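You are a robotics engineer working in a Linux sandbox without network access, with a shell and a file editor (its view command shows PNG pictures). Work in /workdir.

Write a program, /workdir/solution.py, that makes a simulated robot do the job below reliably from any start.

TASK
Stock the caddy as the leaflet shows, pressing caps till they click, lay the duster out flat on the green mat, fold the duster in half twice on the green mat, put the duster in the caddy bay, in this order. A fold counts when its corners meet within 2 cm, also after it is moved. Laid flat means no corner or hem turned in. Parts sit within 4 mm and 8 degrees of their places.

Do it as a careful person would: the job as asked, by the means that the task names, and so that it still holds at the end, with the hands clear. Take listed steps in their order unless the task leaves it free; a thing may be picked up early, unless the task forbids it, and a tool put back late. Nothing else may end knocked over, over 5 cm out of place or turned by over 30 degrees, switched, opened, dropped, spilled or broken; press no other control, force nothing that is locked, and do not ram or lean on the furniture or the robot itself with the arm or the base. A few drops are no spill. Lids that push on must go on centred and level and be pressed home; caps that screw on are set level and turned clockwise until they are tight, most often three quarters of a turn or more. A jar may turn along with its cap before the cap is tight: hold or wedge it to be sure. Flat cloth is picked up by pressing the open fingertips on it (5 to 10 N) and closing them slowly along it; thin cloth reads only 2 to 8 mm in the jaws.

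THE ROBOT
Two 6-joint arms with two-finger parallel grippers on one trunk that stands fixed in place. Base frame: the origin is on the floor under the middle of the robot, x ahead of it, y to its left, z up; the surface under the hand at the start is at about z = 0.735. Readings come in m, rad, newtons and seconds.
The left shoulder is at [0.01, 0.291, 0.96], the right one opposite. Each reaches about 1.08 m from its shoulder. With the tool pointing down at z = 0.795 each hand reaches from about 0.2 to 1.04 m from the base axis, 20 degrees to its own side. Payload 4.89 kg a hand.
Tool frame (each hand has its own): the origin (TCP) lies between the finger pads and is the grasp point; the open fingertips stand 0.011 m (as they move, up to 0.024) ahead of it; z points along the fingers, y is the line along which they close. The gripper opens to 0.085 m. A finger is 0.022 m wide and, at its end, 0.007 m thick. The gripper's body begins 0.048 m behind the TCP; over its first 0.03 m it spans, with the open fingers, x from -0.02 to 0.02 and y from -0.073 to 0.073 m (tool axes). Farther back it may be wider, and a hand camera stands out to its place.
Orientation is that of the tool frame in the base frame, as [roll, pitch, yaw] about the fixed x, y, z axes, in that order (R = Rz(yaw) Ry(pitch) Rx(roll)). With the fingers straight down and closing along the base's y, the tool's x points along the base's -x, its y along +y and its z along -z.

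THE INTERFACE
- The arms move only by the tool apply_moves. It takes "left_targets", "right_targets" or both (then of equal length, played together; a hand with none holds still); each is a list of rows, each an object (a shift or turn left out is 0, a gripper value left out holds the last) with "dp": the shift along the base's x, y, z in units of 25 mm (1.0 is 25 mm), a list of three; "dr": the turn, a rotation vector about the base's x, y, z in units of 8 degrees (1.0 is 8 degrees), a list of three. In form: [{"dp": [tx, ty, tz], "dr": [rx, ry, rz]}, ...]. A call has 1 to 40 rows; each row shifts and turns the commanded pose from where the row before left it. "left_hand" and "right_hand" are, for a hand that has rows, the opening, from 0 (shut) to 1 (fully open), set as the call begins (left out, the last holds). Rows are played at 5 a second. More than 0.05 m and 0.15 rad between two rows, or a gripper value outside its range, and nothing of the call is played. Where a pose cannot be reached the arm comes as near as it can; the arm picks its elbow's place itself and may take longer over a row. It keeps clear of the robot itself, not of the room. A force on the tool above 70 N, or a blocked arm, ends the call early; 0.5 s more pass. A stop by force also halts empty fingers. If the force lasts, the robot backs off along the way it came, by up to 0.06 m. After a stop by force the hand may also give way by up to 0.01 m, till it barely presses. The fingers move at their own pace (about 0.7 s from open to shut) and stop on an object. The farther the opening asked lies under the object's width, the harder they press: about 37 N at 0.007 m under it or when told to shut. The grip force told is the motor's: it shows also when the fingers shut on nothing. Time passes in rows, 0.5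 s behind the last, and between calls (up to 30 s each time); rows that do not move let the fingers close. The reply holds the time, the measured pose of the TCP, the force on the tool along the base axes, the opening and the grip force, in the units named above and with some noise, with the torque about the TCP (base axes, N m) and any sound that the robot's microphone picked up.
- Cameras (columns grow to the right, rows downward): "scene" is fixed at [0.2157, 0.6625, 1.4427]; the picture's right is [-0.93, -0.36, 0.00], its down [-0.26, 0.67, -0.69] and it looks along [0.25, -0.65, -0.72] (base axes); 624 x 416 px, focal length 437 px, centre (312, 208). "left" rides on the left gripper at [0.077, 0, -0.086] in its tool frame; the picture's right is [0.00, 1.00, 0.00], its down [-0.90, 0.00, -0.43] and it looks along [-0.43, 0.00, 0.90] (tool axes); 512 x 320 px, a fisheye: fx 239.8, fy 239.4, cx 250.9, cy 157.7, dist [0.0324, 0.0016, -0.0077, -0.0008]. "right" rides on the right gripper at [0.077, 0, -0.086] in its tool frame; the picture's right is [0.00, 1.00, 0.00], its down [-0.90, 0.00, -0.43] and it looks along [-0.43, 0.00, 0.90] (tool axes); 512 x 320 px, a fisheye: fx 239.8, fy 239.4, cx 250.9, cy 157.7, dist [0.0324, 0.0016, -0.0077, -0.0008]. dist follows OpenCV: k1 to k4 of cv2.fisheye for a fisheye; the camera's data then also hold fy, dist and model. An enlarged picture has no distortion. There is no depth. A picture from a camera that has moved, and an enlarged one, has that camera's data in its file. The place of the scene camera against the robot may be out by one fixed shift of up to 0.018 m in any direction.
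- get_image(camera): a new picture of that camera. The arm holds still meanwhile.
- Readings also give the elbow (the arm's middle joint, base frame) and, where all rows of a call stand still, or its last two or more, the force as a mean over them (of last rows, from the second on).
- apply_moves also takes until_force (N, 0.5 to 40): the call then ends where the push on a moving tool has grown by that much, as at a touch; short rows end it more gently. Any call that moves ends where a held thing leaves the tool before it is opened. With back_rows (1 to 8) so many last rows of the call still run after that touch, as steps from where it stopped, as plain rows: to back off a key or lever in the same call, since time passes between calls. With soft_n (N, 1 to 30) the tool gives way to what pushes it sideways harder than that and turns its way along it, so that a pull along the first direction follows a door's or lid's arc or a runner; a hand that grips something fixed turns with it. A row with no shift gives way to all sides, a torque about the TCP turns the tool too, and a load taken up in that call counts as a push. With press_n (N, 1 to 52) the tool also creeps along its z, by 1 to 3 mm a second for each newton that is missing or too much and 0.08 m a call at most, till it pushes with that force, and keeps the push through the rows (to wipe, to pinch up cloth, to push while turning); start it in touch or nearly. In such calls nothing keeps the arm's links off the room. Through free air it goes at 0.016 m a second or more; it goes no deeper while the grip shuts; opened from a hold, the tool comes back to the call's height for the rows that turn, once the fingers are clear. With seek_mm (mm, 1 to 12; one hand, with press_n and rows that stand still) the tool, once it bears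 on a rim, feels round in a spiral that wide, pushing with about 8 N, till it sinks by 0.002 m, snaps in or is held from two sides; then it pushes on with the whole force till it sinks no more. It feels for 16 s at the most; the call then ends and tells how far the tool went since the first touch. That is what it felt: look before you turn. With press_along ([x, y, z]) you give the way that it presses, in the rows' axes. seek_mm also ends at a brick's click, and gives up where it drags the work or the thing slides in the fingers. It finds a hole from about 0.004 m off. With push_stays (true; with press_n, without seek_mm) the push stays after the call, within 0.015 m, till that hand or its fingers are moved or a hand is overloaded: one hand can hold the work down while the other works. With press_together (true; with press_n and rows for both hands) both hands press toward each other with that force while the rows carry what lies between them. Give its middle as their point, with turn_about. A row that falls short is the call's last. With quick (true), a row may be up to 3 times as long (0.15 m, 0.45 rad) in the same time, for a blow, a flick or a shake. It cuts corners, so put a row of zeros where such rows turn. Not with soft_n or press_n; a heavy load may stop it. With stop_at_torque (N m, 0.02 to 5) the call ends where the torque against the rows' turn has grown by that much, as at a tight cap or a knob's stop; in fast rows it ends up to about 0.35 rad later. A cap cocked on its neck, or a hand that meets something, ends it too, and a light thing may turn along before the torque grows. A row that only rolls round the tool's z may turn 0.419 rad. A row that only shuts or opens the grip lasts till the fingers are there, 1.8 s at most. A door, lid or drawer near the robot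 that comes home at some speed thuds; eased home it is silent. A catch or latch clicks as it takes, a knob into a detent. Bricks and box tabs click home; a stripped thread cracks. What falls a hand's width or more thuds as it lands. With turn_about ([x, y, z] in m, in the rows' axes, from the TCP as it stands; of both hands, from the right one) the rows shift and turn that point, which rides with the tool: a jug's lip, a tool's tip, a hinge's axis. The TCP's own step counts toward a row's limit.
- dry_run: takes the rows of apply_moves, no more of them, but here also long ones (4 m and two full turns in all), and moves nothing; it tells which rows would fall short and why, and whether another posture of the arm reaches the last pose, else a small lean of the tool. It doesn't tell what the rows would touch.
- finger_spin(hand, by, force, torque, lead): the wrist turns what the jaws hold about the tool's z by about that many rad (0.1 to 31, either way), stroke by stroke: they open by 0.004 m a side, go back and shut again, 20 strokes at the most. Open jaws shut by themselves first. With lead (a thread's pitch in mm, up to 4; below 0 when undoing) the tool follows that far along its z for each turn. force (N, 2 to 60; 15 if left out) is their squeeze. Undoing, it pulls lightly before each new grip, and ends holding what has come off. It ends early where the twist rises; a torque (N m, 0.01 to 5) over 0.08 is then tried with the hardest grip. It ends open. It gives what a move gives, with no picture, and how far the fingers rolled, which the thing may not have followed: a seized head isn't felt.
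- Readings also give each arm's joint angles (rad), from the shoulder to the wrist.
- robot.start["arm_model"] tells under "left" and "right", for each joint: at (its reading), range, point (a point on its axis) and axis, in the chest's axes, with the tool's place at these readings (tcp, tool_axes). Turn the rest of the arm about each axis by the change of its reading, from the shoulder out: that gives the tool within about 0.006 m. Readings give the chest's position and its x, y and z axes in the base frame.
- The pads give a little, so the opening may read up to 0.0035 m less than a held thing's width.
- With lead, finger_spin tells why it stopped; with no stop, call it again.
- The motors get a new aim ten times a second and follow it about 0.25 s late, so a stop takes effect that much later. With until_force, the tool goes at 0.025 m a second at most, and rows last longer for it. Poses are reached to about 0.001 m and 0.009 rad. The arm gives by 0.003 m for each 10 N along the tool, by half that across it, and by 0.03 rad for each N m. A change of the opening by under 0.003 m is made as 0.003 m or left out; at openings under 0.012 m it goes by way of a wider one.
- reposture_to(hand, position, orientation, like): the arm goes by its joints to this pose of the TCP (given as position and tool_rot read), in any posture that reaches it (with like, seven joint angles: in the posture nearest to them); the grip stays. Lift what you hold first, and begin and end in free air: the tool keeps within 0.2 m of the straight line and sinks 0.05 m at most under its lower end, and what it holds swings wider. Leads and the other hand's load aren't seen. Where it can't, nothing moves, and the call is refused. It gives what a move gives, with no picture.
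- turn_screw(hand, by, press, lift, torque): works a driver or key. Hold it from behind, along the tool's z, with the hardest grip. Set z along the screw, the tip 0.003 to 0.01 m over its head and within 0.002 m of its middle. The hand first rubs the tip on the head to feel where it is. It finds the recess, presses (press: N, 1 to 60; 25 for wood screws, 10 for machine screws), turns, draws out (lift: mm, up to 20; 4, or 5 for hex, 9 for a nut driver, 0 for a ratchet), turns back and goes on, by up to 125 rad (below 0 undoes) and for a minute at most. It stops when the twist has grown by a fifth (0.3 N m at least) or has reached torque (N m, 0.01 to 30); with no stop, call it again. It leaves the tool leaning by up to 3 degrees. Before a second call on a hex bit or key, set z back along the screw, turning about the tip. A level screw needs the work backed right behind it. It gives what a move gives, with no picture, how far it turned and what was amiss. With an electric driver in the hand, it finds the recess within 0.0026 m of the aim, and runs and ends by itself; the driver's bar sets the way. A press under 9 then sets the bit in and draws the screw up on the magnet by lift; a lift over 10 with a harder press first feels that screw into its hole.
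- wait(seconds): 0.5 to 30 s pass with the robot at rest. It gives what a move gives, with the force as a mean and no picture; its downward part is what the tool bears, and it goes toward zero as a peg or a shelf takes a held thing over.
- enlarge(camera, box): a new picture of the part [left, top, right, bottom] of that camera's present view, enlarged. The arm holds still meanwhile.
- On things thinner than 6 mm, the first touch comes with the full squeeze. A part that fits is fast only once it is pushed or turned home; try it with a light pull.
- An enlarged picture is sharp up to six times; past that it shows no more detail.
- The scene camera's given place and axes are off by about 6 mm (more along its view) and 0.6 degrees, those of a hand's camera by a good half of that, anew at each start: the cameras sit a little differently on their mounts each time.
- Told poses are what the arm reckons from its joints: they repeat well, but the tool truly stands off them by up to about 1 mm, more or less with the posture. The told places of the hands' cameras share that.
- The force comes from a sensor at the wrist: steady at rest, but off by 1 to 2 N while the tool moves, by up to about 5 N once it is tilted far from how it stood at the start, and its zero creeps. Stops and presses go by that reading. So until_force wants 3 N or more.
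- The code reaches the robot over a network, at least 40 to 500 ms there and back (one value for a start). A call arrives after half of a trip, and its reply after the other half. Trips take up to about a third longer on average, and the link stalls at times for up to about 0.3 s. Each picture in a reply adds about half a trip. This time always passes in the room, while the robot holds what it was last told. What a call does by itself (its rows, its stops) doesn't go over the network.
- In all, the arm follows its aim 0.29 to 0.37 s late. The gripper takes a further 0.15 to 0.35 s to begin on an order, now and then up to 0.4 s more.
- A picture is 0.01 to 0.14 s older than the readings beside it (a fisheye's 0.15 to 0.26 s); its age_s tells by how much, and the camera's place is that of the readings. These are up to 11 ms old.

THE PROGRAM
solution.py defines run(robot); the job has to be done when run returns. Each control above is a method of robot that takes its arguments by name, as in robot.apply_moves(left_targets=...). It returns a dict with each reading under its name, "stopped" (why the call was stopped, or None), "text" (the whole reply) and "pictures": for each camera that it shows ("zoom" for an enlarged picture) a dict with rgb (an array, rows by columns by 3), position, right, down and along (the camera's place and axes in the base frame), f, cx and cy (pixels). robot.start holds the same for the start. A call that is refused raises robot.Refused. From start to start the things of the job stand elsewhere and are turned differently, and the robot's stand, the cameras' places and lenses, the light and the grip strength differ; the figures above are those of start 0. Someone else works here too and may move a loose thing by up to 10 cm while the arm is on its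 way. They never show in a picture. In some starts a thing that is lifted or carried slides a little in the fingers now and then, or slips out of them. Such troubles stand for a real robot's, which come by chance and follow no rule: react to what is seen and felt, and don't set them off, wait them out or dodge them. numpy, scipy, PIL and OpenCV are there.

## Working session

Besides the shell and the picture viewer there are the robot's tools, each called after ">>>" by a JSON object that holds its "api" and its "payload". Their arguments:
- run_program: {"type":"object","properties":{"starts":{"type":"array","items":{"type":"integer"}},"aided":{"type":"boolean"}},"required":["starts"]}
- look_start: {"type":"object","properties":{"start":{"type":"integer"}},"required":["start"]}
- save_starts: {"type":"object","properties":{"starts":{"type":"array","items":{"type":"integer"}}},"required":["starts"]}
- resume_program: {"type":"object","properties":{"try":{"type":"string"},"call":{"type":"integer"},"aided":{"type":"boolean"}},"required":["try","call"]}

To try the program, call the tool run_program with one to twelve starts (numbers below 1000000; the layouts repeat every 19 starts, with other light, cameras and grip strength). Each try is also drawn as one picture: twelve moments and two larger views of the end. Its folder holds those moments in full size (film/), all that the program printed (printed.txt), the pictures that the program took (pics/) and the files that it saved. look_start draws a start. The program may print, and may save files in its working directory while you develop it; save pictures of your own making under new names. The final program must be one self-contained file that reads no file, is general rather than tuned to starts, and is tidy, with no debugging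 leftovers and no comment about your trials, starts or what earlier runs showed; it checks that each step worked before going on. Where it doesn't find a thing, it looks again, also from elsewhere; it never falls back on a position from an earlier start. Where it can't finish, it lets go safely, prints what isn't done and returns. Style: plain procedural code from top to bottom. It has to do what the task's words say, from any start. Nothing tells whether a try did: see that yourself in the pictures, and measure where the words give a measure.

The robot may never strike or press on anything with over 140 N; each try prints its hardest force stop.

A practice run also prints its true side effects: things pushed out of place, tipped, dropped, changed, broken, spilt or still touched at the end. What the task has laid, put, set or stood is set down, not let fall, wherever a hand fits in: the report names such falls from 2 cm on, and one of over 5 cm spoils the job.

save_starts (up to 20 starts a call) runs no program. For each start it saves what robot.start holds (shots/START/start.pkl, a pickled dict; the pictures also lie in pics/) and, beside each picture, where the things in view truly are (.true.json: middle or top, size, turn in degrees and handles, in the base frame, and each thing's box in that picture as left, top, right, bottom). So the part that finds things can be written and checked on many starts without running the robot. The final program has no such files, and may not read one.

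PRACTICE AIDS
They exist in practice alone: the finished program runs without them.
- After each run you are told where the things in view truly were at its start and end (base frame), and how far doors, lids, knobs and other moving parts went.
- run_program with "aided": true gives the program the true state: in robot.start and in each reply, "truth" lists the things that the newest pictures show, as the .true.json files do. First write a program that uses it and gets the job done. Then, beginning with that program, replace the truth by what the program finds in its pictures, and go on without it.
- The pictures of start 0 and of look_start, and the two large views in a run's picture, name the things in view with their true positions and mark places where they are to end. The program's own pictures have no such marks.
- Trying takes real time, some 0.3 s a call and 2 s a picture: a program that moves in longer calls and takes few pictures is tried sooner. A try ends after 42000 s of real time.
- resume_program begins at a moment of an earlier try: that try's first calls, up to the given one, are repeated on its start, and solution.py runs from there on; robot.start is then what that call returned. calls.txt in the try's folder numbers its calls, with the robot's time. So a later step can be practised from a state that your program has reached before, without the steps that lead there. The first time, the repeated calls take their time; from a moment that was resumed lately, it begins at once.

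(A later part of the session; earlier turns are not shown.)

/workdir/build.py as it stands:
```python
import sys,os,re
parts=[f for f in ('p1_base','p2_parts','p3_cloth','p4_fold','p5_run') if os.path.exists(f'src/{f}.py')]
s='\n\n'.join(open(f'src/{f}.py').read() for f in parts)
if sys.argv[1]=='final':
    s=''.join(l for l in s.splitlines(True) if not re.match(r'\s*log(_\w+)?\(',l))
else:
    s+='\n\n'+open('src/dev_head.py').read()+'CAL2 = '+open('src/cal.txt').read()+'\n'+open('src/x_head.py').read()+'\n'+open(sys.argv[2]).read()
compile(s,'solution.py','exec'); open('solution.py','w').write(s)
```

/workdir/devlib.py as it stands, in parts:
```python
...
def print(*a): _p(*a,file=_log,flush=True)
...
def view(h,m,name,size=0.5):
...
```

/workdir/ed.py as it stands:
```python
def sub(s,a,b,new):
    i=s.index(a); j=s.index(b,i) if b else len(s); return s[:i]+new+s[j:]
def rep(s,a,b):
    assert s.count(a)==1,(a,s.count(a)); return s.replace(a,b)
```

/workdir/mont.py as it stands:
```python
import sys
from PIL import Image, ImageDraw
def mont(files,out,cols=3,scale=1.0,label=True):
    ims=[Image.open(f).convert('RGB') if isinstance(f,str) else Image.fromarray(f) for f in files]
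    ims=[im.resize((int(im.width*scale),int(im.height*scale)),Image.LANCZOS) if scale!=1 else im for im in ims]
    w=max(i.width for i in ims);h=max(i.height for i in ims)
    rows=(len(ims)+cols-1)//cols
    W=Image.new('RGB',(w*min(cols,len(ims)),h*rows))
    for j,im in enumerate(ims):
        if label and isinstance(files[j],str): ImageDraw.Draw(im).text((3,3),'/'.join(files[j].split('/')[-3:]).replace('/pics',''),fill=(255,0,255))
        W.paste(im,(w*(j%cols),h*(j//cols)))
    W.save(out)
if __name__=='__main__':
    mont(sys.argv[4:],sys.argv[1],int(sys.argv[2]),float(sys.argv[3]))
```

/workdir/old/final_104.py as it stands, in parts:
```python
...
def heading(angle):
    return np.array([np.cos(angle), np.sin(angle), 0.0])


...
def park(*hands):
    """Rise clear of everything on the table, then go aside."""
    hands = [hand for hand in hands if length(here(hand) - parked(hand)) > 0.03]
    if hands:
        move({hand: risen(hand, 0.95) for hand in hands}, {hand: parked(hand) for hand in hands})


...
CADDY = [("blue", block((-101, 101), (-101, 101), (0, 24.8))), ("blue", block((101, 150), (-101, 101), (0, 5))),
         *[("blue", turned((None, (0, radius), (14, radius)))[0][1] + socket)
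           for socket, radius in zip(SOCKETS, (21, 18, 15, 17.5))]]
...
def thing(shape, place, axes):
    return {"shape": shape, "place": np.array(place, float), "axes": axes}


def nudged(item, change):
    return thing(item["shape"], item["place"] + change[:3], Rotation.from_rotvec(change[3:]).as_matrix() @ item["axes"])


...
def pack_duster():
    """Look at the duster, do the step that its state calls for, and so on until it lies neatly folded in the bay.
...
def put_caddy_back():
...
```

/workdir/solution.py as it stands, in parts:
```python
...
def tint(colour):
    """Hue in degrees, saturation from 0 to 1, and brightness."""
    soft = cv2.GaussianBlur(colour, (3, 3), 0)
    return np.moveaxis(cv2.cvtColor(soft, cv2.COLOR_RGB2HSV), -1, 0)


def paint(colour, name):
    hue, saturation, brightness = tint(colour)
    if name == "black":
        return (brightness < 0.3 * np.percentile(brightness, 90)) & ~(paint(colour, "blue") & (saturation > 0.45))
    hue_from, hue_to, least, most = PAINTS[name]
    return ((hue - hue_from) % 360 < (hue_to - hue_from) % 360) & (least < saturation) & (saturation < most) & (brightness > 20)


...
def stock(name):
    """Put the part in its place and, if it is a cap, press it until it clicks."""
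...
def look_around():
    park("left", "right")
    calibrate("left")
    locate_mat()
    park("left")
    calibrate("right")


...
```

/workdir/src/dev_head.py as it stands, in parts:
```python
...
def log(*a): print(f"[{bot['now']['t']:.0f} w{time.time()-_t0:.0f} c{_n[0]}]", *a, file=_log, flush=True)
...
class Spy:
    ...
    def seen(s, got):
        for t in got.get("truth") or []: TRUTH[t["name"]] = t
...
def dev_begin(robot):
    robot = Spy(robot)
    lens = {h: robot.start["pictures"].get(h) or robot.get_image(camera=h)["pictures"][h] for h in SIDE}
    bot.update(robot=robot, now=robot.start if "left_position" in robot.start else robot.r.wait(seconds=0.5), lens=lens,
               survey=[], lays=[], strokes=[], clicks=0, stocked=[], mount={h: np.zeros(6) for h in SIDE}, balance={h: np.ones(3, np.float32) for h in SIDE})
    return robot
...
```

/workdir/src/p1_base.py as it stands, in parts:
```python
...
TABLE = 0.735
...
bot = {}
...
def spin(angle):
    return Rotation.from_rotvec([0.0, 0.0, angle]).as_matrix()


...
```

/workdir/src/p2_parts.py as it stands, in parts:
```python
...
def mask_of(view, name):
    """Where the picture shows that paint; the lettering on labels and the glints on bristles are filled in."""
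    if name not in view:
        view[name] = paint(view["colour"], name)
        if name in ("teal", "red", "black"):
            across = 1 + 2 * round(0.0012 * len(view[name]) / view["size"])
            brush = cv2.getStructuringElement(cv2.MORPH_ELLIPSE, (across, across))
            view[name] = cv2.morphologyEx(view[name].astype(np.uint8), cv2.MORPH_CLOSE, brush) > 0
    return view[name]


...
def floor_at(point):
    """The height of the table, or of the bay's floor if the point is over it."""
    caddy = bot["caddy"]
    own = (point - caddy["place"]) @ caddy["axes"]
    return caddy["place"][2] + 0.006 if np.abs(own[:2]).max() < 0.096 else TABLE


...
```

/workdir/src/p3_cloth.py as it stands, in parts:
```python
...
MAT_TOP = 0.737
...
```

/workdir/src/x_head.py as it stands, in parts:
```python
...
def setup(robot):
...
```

View /workdir/v/b.png

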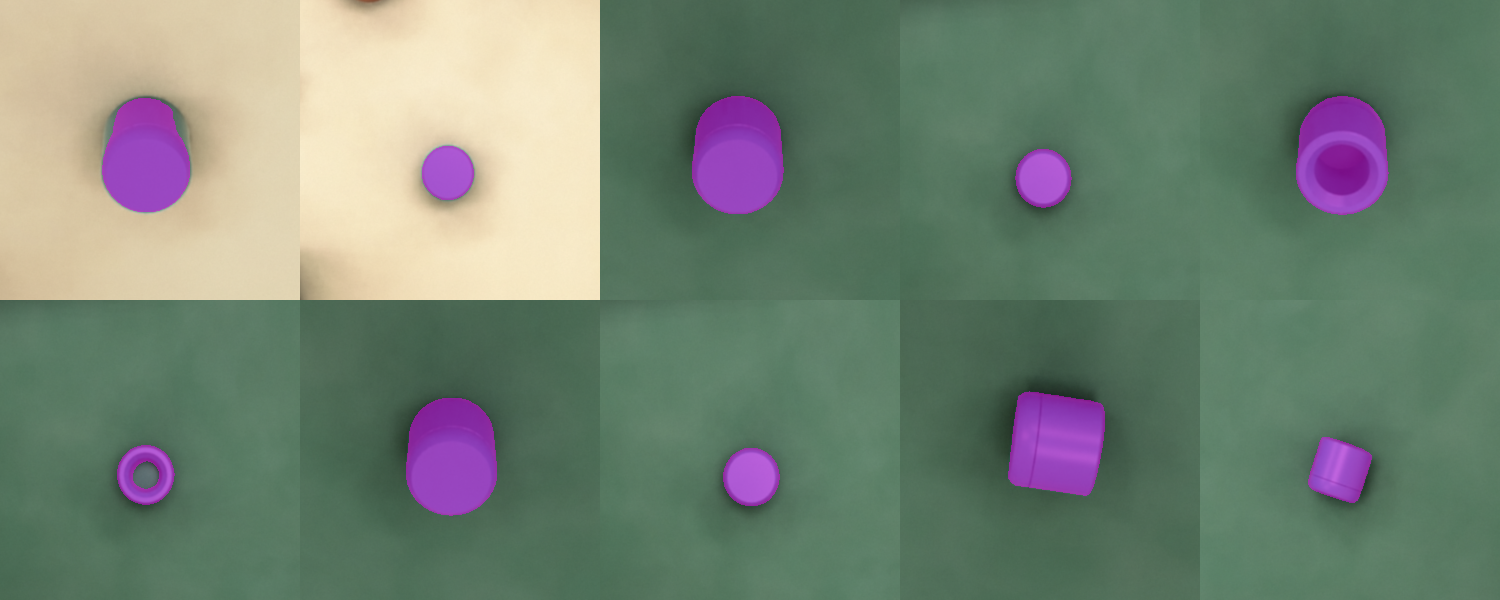

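```bash
cd /workdir; python3 - <<'E'
from ed import *
s=open('src/p2_parts.py').read()
s=rep(s,'''    """Where the picture shows that paint; the lettering on labels and the glints on bristles are filled in."""
    if name not in view:
        view[name] = paint(view["colour"], name)
''','''    """Where the picture shows that paint; lettering and glints are filled in, and teal's blur into the mat is left out."""
    if name not in view:
        view[name] = paint(view["colour"], name)
        if name == "teal":
            by_mat = ndimage.uniform_filter(1.0 * paint(view["colour"], "mat"), 41) > 0.33
            view[name] &= ~(by_mat & (tint(view["colour"])[0] < 177))
''')
open('src/p2_parts.py','w').write(s)
E
python3 build.py final; timeout 100 python3 t225.py | grep -v "bg hue" | sed 's/np\.//g; s/float64//g'
cat > t225b.py <<'E'
import glob,numpy as np,os
from PIL import Image
A={};B={}; exec(open('old/final_102.py').read(),A); exec(open('solution.py').read(),B)
for d in sorted(glob.glob('runs/102_start*'))[:11]:
    out=[];n=0
    for f in sorted(glob.glob(d+'/pics/*_zoom.png')):
        k=int(os.path.basename(f).split('_')[0])
        if not 64<k<215: continue
        c=np.array(Image.open(f).convert('RGB')).astype(np.float32)
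        a=A['mask_of']({'colour':c,'size':.14},'teal')
        if a.sum()<1500: continue
        b=B['mask_of']({'colour':c,'size':.14},'teal'); n+=1
        if b.sum()<0.97*a.sum(): out.append((k,int(a.sum()),round(float(b.sum()/a.sum()),2)))
    print(d,n,out)
E
timeout 100 python3 t225b.py
```

```text
[0.9488875 1.        1.0132148]
144 [(False_, (0.95), array([ 0.491, -0.422,  0.747])), (True_, (0.82), array([ 0.49 , -0.423,  0.748]))] [(False_, (0.94)), (True_, (0.82))]
209 [(False_, (0.91), array([0.511, 0.175, 0.747])), (True_, (0.87), array([0.511, 0.174, 0.748]))] [(False_, (0.94)), (True_, (0.86))]
303 [(False_, (0.71), array([0.511, 0.177, 0.747])), (True_, (0.75), array([0.51 , 0.175, 0.748]))] [(False_, (0.75)), (True_, (0.76))]
390 [(False_, (0.88), array([0.509, 0.179, 0.747])), (True_, (0.87), array([0.508, 0.177, 0.748]))] [(False_, (0.93)), (True_, (0.86))]
255 [(False_, (0.75), array([0.593, 0.236, 0.747])), (True_, (0.83), array([0.593, 0.236, 0.748]))] [(False_, (0.76)), (True_, (0.83))]
runs/102_start213 23 [(97, 5419, 0.94), (98, 7032, 0.95), (109, 1709, 0.79), (110, 6146, 0.94), (144, 3327, 0.82), (145, 14866, 0.94), (159, 1886, 0.75), (181, 2858, 0.94), (182, 2756, 0.96), (191, 3606, 0.83), (193, 18632, 0.95), (201, 1832, 0.75), (206, 25020, 0.97), (210, 7625, 0.92)]
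runs/102_start214 17 [(94, 3432, 0.93), (105, 1792, 0.93), (130, 1809, 0.91), (190, 5138, 0.96)]
runs/102_start215 21 [(142, 2700, 0.87), (143, 14600, 0.96), (180, 2758, 0.96), (181, 1872, 0.96), (190, 2757, 0.91), (191, 18411, 0.96), (213, 2733, 0.96)]
runs/102_start217 18 [(99, 6193, 0.96), (110, 1640, 0.85), (111, 7072, 0.95), (134, 8181, 0.97), (145, 3558, 0.87), (146, 16153, 0.96), (175, 3068, 0.93), (188, 3835, 0.88)]
runs/102_start218 25 [(92, 5963, 0.97), (103, 1817, 0.78), (104, 6797, 0.95), (128, 8261, 0.97), (138, 3587, 0.86), (139, 15944, 0.96), (166, 3154, 0.92), (167, 1790, 0.93), (177, 3917, 0.89), (200, 3260, 0.93), (201, 3303, 0.96), (210, 3910, 0.89), (211, 17564, 0.97)]
runs/102_start219 21 [(113, 3938, 0.92), (125, 1879, 0.9), (149, 2224, 0.88), (161, 4966, 0.96), (202, 5301, 0.96)]
runs/102_start220 19 [(93, 4134, 0.93), (94, 9191, 0.96), (104, 2460, 0.93), (123, 1723, 0.84), (147, 2329, 0.9), (148, 15269, 0.94), (158, 3117, 0.91), (197, 3686, 0.9), (198, 20678, 0.97)]
runs/102_start221 17 [(97, 3027, 0.95), (115, 6173, 0.94), (134, 1797, 0.88), (135, 11615, 0.95)]
runs/102_start222 19 [(91, 3682, 0.94), (109, 5974, 0.93), (122, 9525, 0.96), (128, 1870, 0.92), (211, 4496, 0.97)]
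runs/102_start223 20 [(141, 3086, 0.9), (175, 2932, 0.97), (185, 3472, 0.92), (208, 3029, 0.97), (209, 2946, 0.97)]
runs/102_start224 21 [(106, 3143, 0.91), (121, 8244, 0.97), (141, 5602, 0.96), (176, 2492, 0.96), (177, 2654, 0.96), (186, 5744, 0.96), (209, 2563, 0.97)]
```

```bash
cd /workdir; grep -n "MAT_TOP =\|^MAT\|floor_at" src/p*.py; grep -n -A4 "^def on_mat\|^def mat_point" src/p3_cloth.py; python3 - <<'E'
from ed import *
s=open('src/p2_parts.py').read()
s=rep(s,'''        if name == "teal":
            by_mat = ndimage.uniform_filter(1.0 * paint(view["colour"], "mat"), 41) > 0.33
            view[name] &= ~(by_mat & (tint(view["colour"])[0] < 177))
''','''        if name == "teal" and paint(view["colour"], "mat").mean() > 0.75:
            view[name] &= tint(view["colour"])[0] > 176
''')
s=rep(s,'''    """The height of the table, or of the bay's floor if the point is over it."""
    caddy = bot["caddy"]
    own = (point - caddy["place"]) @ caddy["axes"]
    return caddy["place"][2] + 0.006 if np.abs(own[:2]).max() < 0.096 else TABLE
''','''    """The height of what is under the point: the bay's floor, the mat or the table."""
    caddy, mat = bot["caddy"], bot["mat"]
    if np.abs(((point - caddy["place"]) @ caddy["axes"])[:2]).max() < 0.096:
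        return caddy["place"][2] + 0.006
    return MAT_TOP if np.abs(((point - mat["middle"]) @ spin(mat["yaw"]))[:2]).max() < 0.2 else TABLE
''')
open('src/p2_parts.py','w').write(s)
s=open('t225.py').read().replace("ims=[]\n","ims=[]; bot['mat']={'middle':np.array([.55,.2,.737]),'yaw':0.}\n"); open('t225.py','w').write(s)
s=open('t225b.py').read().replace("0.97*","1.0*").replace("[:11]","[:11]+sorted(glob.glob('runs/095_start*'))"); open('t225b.py','w').write(s)
E
python3 build.py final; timeout 100 python3 t225.py | grep -v "bg hue" | sed 's/np\.//g; s/float64//g' | cut -c1-120; timeout 100 python3 t225b.py
```

```text
src/p2_parts.py:137:def floor_at(point):
src/p2_parts.py:184:        foot = at_height(spot, floor_at(spot) + rise)
src/p3_cloth.py:4:MAT_TOP = 0.737
10:def mat_point(along, across, z=MAT_TOP):
11-    return at_height(bot["mat"]["centre"], z) + spin(bot["mat"]["yaw"]) @ [along, across, 0.0]
12-
13-
14-def locate_mat():
--
165:def on_mat(rim):
166-    return (np.abs((rim - bot["mat"]["middle"][:2]) @ spin(bot["mat"]["yaw"])[:2, :2]) < [0.212, 0.202]).all()
167-
168-
169-def on_caddy(points):
[0.9488875 1.        1.0132148]
144 [(False_, (0.95), array([ 0.491, -0.422,  0.747])), (True_, (0.82), array([ 0.49 , -0.423,  0.748]))] [(False_, (0.9
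209 [(False_, (0.94), array([0.511, 0.175, 0.75 ])), (True_, (0.86), array([0.51 , 0.174, 0.75 ]))] [(False_, (0.96)), (
303 [(False_, (0.75), array([0.51 , 0.176, 0.75 ])), (True_, (0.76), array([0.509, 0.175, 0.75 ]))] [(False_, (0.8)), (T
390 [(False_, (0.94), array([0.508, 0.178, 0.75 ])), (True_, (0.87), array([0.507, 0.177, 0.75 ]))] [(False_, (0.96)), (
255 [(False_, (0.75), array([0.593, 0.236, 0.75 ])), (True_, (0.83), array([0.593, 0.235, 0.75 ]))] [(False_, (0.75)), (
runs/102_start213 23 []
runs/102_start214 17 []
runs/102_start215 21 []
runs/102_start217 18 []
runs/102_start218 25 []
runs/102_start219 21 []
runs/102_start220 19 []
runs/102_start221 17 []
runs/102_start222 19 []
runs/102_start223 20 []
runs/102_start224 21 []
runs/095_start202 18 []
runs/095_start203 20 []
runs/095_start204 21 []
runs/095_start205 22 []
runs/095_start206 19 []
runs/095_start207 21 []
runs/095_start208 19 []
runs/095_start209 25 []
runs/095_start210 16 []
runs/095_start211 18 []
runs/095_start212 24 []
runs/095_start216 18 []
```

```bash
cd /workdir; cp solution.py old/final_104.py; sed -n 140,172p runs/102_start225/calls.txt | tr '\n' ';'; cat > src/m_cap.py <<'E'
def run(robot):
    try:
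        robot = dev_begin(robot); seen = robot.seen
        def guard(got):
            if time.time() - _t0 > 480: raise KeyError("cutoff")
            seen(got)
        robot.seen = guard
        look_around(); bot["stocked"].append("bottle")
        stock("bottle cap"); log("DONE", bot["clicks"])
    except Exception:
        log("FAILED", traceback.format_exc()[-600:])
    raise KeyError("dev")
E
python3 build.py dev src/m_cap.py
```

```text
140 161.1 s apply_moves;141 161.1 s enlarge;142 161.2 s dry_run;143 163.0 s apply_moves;144 163.9 s apply_moves;145 164.0 s enlarge;146 164.4 s dry_run;147 164.4 s dry_run;148 166.6 s apply_moves;149 167.5 s apply_moves;150 167.6 s enlarge;151 167.8 s dry_run;152 170.3 s apply_moves;153 171.3 s apply_moves;154 171.3 s enlarge;155 172.0 s dry_run;156 174.9 s apply_moves;157 175.8 s apply_moves;158 175.9 s enlarge;159 176.6 s dry_run;160 180.5 s apply_moves;161 181.4 s apply_moves;162 181.5 s enlarge;163 182.9 s apply_moves;164 187.7 s apply_moves;165 187.8 s enlarge;166 190.3 s apply_moves;167 192.0 s apply_moves;168 192.1 s dry_run;169 196.3 s apply_moves;170 200.1 s apply_moves;171 201.6 s apply_moves;172 204.2 s apply_moves;
```

>>> {"api": "resume_program", "payload": {"try": "102_start225", "call": 165}}

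```text
start 225: the program crashed; ended at 359 s after 134 calls; force stops 0; side effects: none; picture: runs/104_start225/film.png
truly, at the start (base frame, m): cleaning caddy middle [0.445, -0.045, 0.749], turned -131.0 degrees; cleaner bottle middle [0.32, -0.412, 0.779], turned -7.0 degrees; swab tube middle [0.314, -0.276, 0.77], turned 110.0 degrees; dusting brush middle [0.401, -0.341, 0.775], turned -1.0 degrees; air blower middle [0.781, -0.395, 0.787], turned 36.0 degrees; bottle cap middle [0.494, -0.422, 0.747], turned -166.0 degrees; tube cap middle [0.39, -0.429, 0.745], turned 147.0 degrees; brush cap middle [0.514, -0.288, 0.749], turned -146.0 degrees; duster middle [0.692, -0.175, 0.754], its own corners [[0.586, -0.208, 0.748], [0.606, -0.134, 0.751], [0.77, -0.174, 0.736], [0.746, -0.242, 0.738]], 23% lying open; green mat top [0.533, 0.199, 0.737], turned -95.0 degrees; caddy bay top [0.427, -0.029, 0.742], turned -131.0 degrees; short antenna middle [0.596, -0.49, 0.784], turned 85.0 degrees; antenna holder middle [0.596, -0.49, 0.747], turned -95.0 degrees; radio housing middle [0.52, -0.553, 0.795], turned -95.0 degrees; leaflet middle [0.86, 0.146, 0.868], turned -96.0 degrees; channel knob middle [0.425, -0.495, 0.745], turned 85.0 degrees
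truly, at the end (base frame, m): cleaning caddy middle [0.446, -0.045, 0.749], turned -131.0 degrees; cleaner bottle middle [0.571, -0.054, 0.785], turned 70.0 degrees; swab tube middle [0.314, -0.276, 0.77], turned 110.0 degrees; dusting brush middle [0.401, -0.341, 0.775], turned -1.0 degrees; air blower middle [0.781, -0.395, 0.787], turned 36.0 degrees; bottle cap middle [0.571, -0.055, 0.826], turned -105.0 degrees; tube cap middle [0.39, -0.429, 0.745], turned 147.0 degrees; brush cap middle [0.514, -0.288, 0.749], turned -146.0 degrees; duster middle [0.692, -0.175, 0.754], its own corners [[0.586, -0.208, 0.748], [0.606, -0.134, 0.751], [0.77, -0.174, 0.736], [0.746, -0.242, 0.738]], 23% lying open; green mat top [0.533, 0.199, 0.737], turned -95.0 degrees; caddy bay top [0.427, -0.029, 0.742], turned -131.0 degrees; red tape gun middle [0.53, 0.514, 0.764], turned 5.0 degrees; leaflet middle [0.86, 0.146, 0.868], turned -96.0 degrees; spares carton right bottom flap middle [0.446, 0.739, 0.74], turned to -0.0 degrees (shut 90.0, open 0.0); spares carton back bottom flap middle [0.446, 0.774, 0.747], turned to 0.0 degrees (shut 90.0, open 0.0); spares carton back wall middle [0.539, 0.765, 0.747], turned to 178.0 degrees (shut 90.0, open 0.0)
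truly, parts that move: spares carton right bottom flap turns from 90 (shut) to 0 (open) degrees: -0 at the start, -0 to -0 on the way, -0 at the end; spares carton right wall turns from 90 (shut) to 0 (open) degrees: 2 at the start, 2 to 2 on the way, 2 at the end; spares carton back bottom flap turns from 90 (shut) to 0 (open) degrees: 0 at the start, 0 to 0 on the way, 0 at the end; spares carton back wall turns from 90 (shut) to 0 (open) degrees: 178 at the start, 178 to 178 on the way, 178 at the end; spares carton back top flap turns from 90 (shut) to 0 (open) degrees: 0 at the start, 0 to 0 on the way, 0 at the end
Traceback (most recent call last):
  File "solution.py", line 2128, in run
    raise KeyError("dev")
KeyError: 'dev'
```

```bash
cd /workdir; python3 build.py final; cut -c1-170 runs/104_start225/log.txt | grep -v DRY; cat runs/104_start225/printed.txt | head -3
```

```text
[200 w192 c11] caddy [ 0.428  -0.0264  0.736 ] 0.9451913133402275
[216 w211 c27] calibrated left [ 3.1 -2.1 -6.7  3.  -8.9 -2.4 -0.9 -1.9  0.   8.7  5.3  2.8] 0.42
[221 w216 c31] mat [0.534 0.198 0.737] [399. 418.] 84.8
[231 w228 c40] caddy [ 0.4251 -0.0327  0.736 ] 0.9582753824756607
[247 w247 c56] calibrated right [-2.3  0.9  3.6 -3.1 -5.7  3.5  2.8  4.7  0.   8.1  7.7 -1.8] 0.45
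[260 w264 c68] inspect bottle cap [('bottle cap', np.False_, np.float64(0.82)), ('bottle cap', np.True_, np.float64(0.91))]
[263 w269 c73] end 0.95 0.19
[267 w274 c77] spots [(np.float64(0.59), array([ 0.65, -0.37,  0.76]), np.float64(-1.0)), (np.float64(0.69), array([ 0.65, -0.34,  0.76]), np.float64(-1.0))]
[272 w279 c81] spots [(np.float64(0.01), array([0.51, 0.18, 0.76]), np.float64(-0.5)), (np.float64(0.01), array([0.51, 0.18, 0.76]), np.float64(-1.0))]
[272 w280 c82] cloth 0.0
[277 w285 c85] hover bottle cap 0.93 yaw -1.2 0.0 crowd 0.34
[284 w293 c88] down (np.float64(0.94), array([-0.5,  0.5,  0. ]))
[286 w297 c89] gripped 0.0264 37.6
[296 w316 c93] laid [0.51  0.18  0.753] [0.1 0.1 0.8] 1
[303 w325 c96] regrip 0.0264
[309 w337 c98] stood 0.7631 [ 2.7 -1.1 -1.3]
[321 w353 c108] inspect bottle cap [('bottle cap', np.False_, np.float64(0.93)), ('bottle cap', np.True_, np.float64(0.84))]
[321 w353 c109] cloth 0.0
[324 w356 c112] hover bottle cap 0.96 yaw 0.3 -0.0 crowd 0.0
[330 w364 c115] down (np.float64(0.96), array([-1.2, -0.4,  0. ]))
[333 w367 c116] gripped 0.0269 37.9
[338 w375 c120] track [-0.2 -0.8  0. ] 0.7 0.001 0.087
[338 w376 c121] hold 0.92 0.93 [ 0.   0.  -0.4] 0.0 0.0269
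[338 w376 c121] hold 0.92 0.94 [ 1.3  0.  -1.7] 4.8 0.0269
[342 w382 c123] touch [-0.1  0.2  1.2] [-0.3  0.1  1.5]
[350 w389 c129] track [-0.   0.2  0. ] 0.5 0.0 0.056
[350 w390 c130] in place? bottle cap 0.96 [ 1.1 -0.2  0. ]
[356 w398 c133] TXT heard: snap
[358 w398 c133] press 25 [0.4 0.2 1.3] [-5.1 -2.8 25. ]
[359 w399 c134] CLICKS 1
[359 w399 c134] DONE 1
Traceback (most recent call last):
```

```bash
cd /workdir; grep -c "139" src/cal.txt; cat > src/m_back.py <<'E'
def run(robot):
    global carry_caddy
    try:
        robot = setup(robot); seen = robot.seen
        def guard(got):
            if time.time() - _t0 > 2040: raise KeyError("cutoff")
            seen(got)
        robot.seen = guard
        a = np.radians(91.0); bot["home"] = thing(CADDY, np.array([0.45, 0.02, TABLE + 0.001]) - 0.0245 * heading(a), spin(a))
        pack_duster(); log("PACKED")
        plain, first = carry_caddy, [True]
        def carry_caddy(goal):
            plain(goal)
            if first and first.pop(): bot["caddy"] = nudged(bot["caddy"], np.array([0.03, -0.03, 0, 0, 0, 0.3]))
        put_caddy_back(); log("BACK")
        park("left", "right")
    except Exception:
        log("FAILED", traceback.format_exc()[-600:])
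    raise KeyError("dev")
E
python3 build.py dev src/m_back.py
```

```text
1
```

>>> {"api": "resume_program", "payload": {"try": "093_start139", "call": 206}}

```text
start 139: the program crashed; ended at 609 s after 164 calls; force stops 0; side effects: none; picture: runs/105_start139/film.png
truly, at the start (base frame, m): cleaning caddy middle [0.45, 0.02, 0.749], turned 1.0 degrees; cleaner bottle middle [0.683, -0.187, 0.779], turned 134.0 degrees; swab tube middle [0.416, -0.159, 0.77], turned -113.0 degrees; dusting brush middle [0.42, -0.247, 0.775], turned 179.0 degrees; air blower middle [0.491, -0.188, 0.787], turned -41.0 degrees; bottle cap middle [0.605, -0.207, 0.747], turned 1.0 degrees; tube cap middle [0.619, -0.076, 0.745], turned 112.0 degrees; brush cap middle [0.729, -0.095, 0.749], turned 32.0 degrees; duster middle [0.709, 0.032, 0.755], its own corners [[0.651, -0.014, 0.736], [0.624, 0.056, 0.756], [0.795, 0.064, 0.736], [0.777, -0.02, 0.743]], 23% lying open; green mat top [0.484, 0.338, 0.737], turned -84.0 degrees; caddy bay top [0.45, -0.005, 0.742], turned 1.0 degrees; short antenna middle [0.683, -0.324, 0.784], turned 96.0 degrees; radio housing middle [0.621, -0.401, 0.795], turned -84.0 degrees; antenna holder middle [0.683, -0.324, 0.747], turned -84.0 degrees; channel knob middle [0.516, -0.363, 0.745], turned 96.0 degrees; volume knob middle [0.495, -0.445, 0.743], turned 96.0 degrees
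truly, at the end (base frame, m): cleaning caddy middle [0.45, 0.02, 0.749], turned 1.0 degrees; cleaner bottle middle [0.683, -0.187, 0.779], turned 134.0 degrees; swab tube middle [0.466, -0.233, 0.77], turned -158.0 degrees; dusting brush middle [0.421, -0.251, 0.775], turned 178.0 degrees; air blower middle [0.588, -0.223, 0.787], turned -69.0 degrees; bottle cap middle [0.609, -0.205, 0.747], turned 3.0 degrees; tube cap middle [0.619, -0.076, 0.745], turned 112.0 degrees; brush cap middle [0.729, -0.095, 0.749], turned 32.0 degrees; duster middle [0.443, 0.016, 0.746], its own corners [[0.52, -0.042, 0.744], [0.52, -0.045, 0.742], [0.517, -0.047, 0.756], [0.512, -0.053, 0.744]], 26% lying open; green mat top [0.484, 0.338, 0.737], turned -84.0 degrees; caddy bay top [0.45, -0.005, 0.742], turned 1.0 degrees; radio housing middle [0.621, -0.401, 0.795], turned -84.0 degrees; red tape gun middle [0.419, 0.647, 0.764], turned 16.0 degrees; volume knob middle [0.495, -0.445, 0.743], turned 96.0 degrees; channel knob middle [0.516, -0.363, 0.745], turned 96.0 degrees; short antenna middle [0.683, -0.324, 0.784], turned 96.0 degrees
truly, parts that move: spares carton right top flap turns from 90 (shut) to 0 (open) degrees: -0 at the start, -0 to -0 on the way, -0 at the end; spares carton back top flap turns from 90 (shut) to 0 (open) degrees: 0 at the start, 0 to 0 on the way, 0 at the end; spares carton right wall turns from 90 (shut) to 0 (open) degrees: 2 at the start, 2 to 2 on the way, 2 at the end; spares carton right bottom flap turns from 90 (shut) to 0 (open) degrees: -0 at the start, -0 to -0 on the way, -0 at the end
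Traceback (most recent call last):
  File "solution.py", line 2135, in run
    raise KeyError("dev")
KeyError: 'dev'
```

```bash
cd /workdir; python3 build.py final; cut -c1-170 runs/105_start139/log.txt | grep -v DRY | tail -40; cmp solution.py old/final_104.py && echo same; python3 -m pyflakes solution.py 2>&1 | head; grep -n "log(\|log_\|TRUTH\|traceback\|open(" solution.py
```

```text
[348 w973 c22] STAGE 0 0
[348 w973 c22] folded? 0 share 0.99 [-5. -2. -1.  1.] [2. 4. 6. 7.] -5 5
[383 w1046 c44] folded? 0 share 1.0 [-1. -0.  1.  1.] [2. 3. 4. 3.] -3 3
[408 w1134 c55] pinched ['right', 'left'] [0.0024, 0.0024] [0.7638, 0.7642]
[428 w1234 c66] folded? 1 share 0.49 [-1. -0.  1.  2.] [3. 5. 6.] -3 4
[428 w1234 c66] strip [-148.  147.    0.] [150. 148.   0.] [-127.    2.   23.]
[443 w1329 c77] straddled 0.0024 0.0024
[479 w1439 c93] folded? 2 share 0.24 [-8. -2. -0.  3.] [2. 2. 4. 8.] -4 7
[485 w1447 c97] TIPS 9.6
[485 w1447 c97] STAGE 1 0
[496 w1458 c102] track [11.7 -5.5  0. ] 16.2 0.0 0.076
[513 w1534 c112] scooped 0.0 0.0001 0.0035
[547 w1655 c130] folded? 2 share 0.25 [-2.  1.  3.  4.] [ 2.  3.  2. 11.] -2 8
[556 w1665 c135] TIPS 13.5
[556 w1665 c135] PACKED
[565 w1673 c140] track [-0.  -0.1  0. ] 0.1 0.0 0.131
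[574 w1685 c143] wall -1.0 0.04 -2.01 [ 0.0004 -0.0008  0.0004] [-0.4 -0.6  0.1]
[575 w1690 c144] wall gap 0.0041 [-0.4  1.1  0.5] [-0.03, 0.16, 0.05]
[601 w1790 c155] track [-4.9 -0.5  0. ] 3.5 0.361 0.1
[606 w1797 c163] track [0.5 2.4 0. ] 2.5 0.0 0.13
[606 w1797 c163] BACK
same
python3.13: No module named pyflakes
701:    level = np.log(brightness + 10)
```

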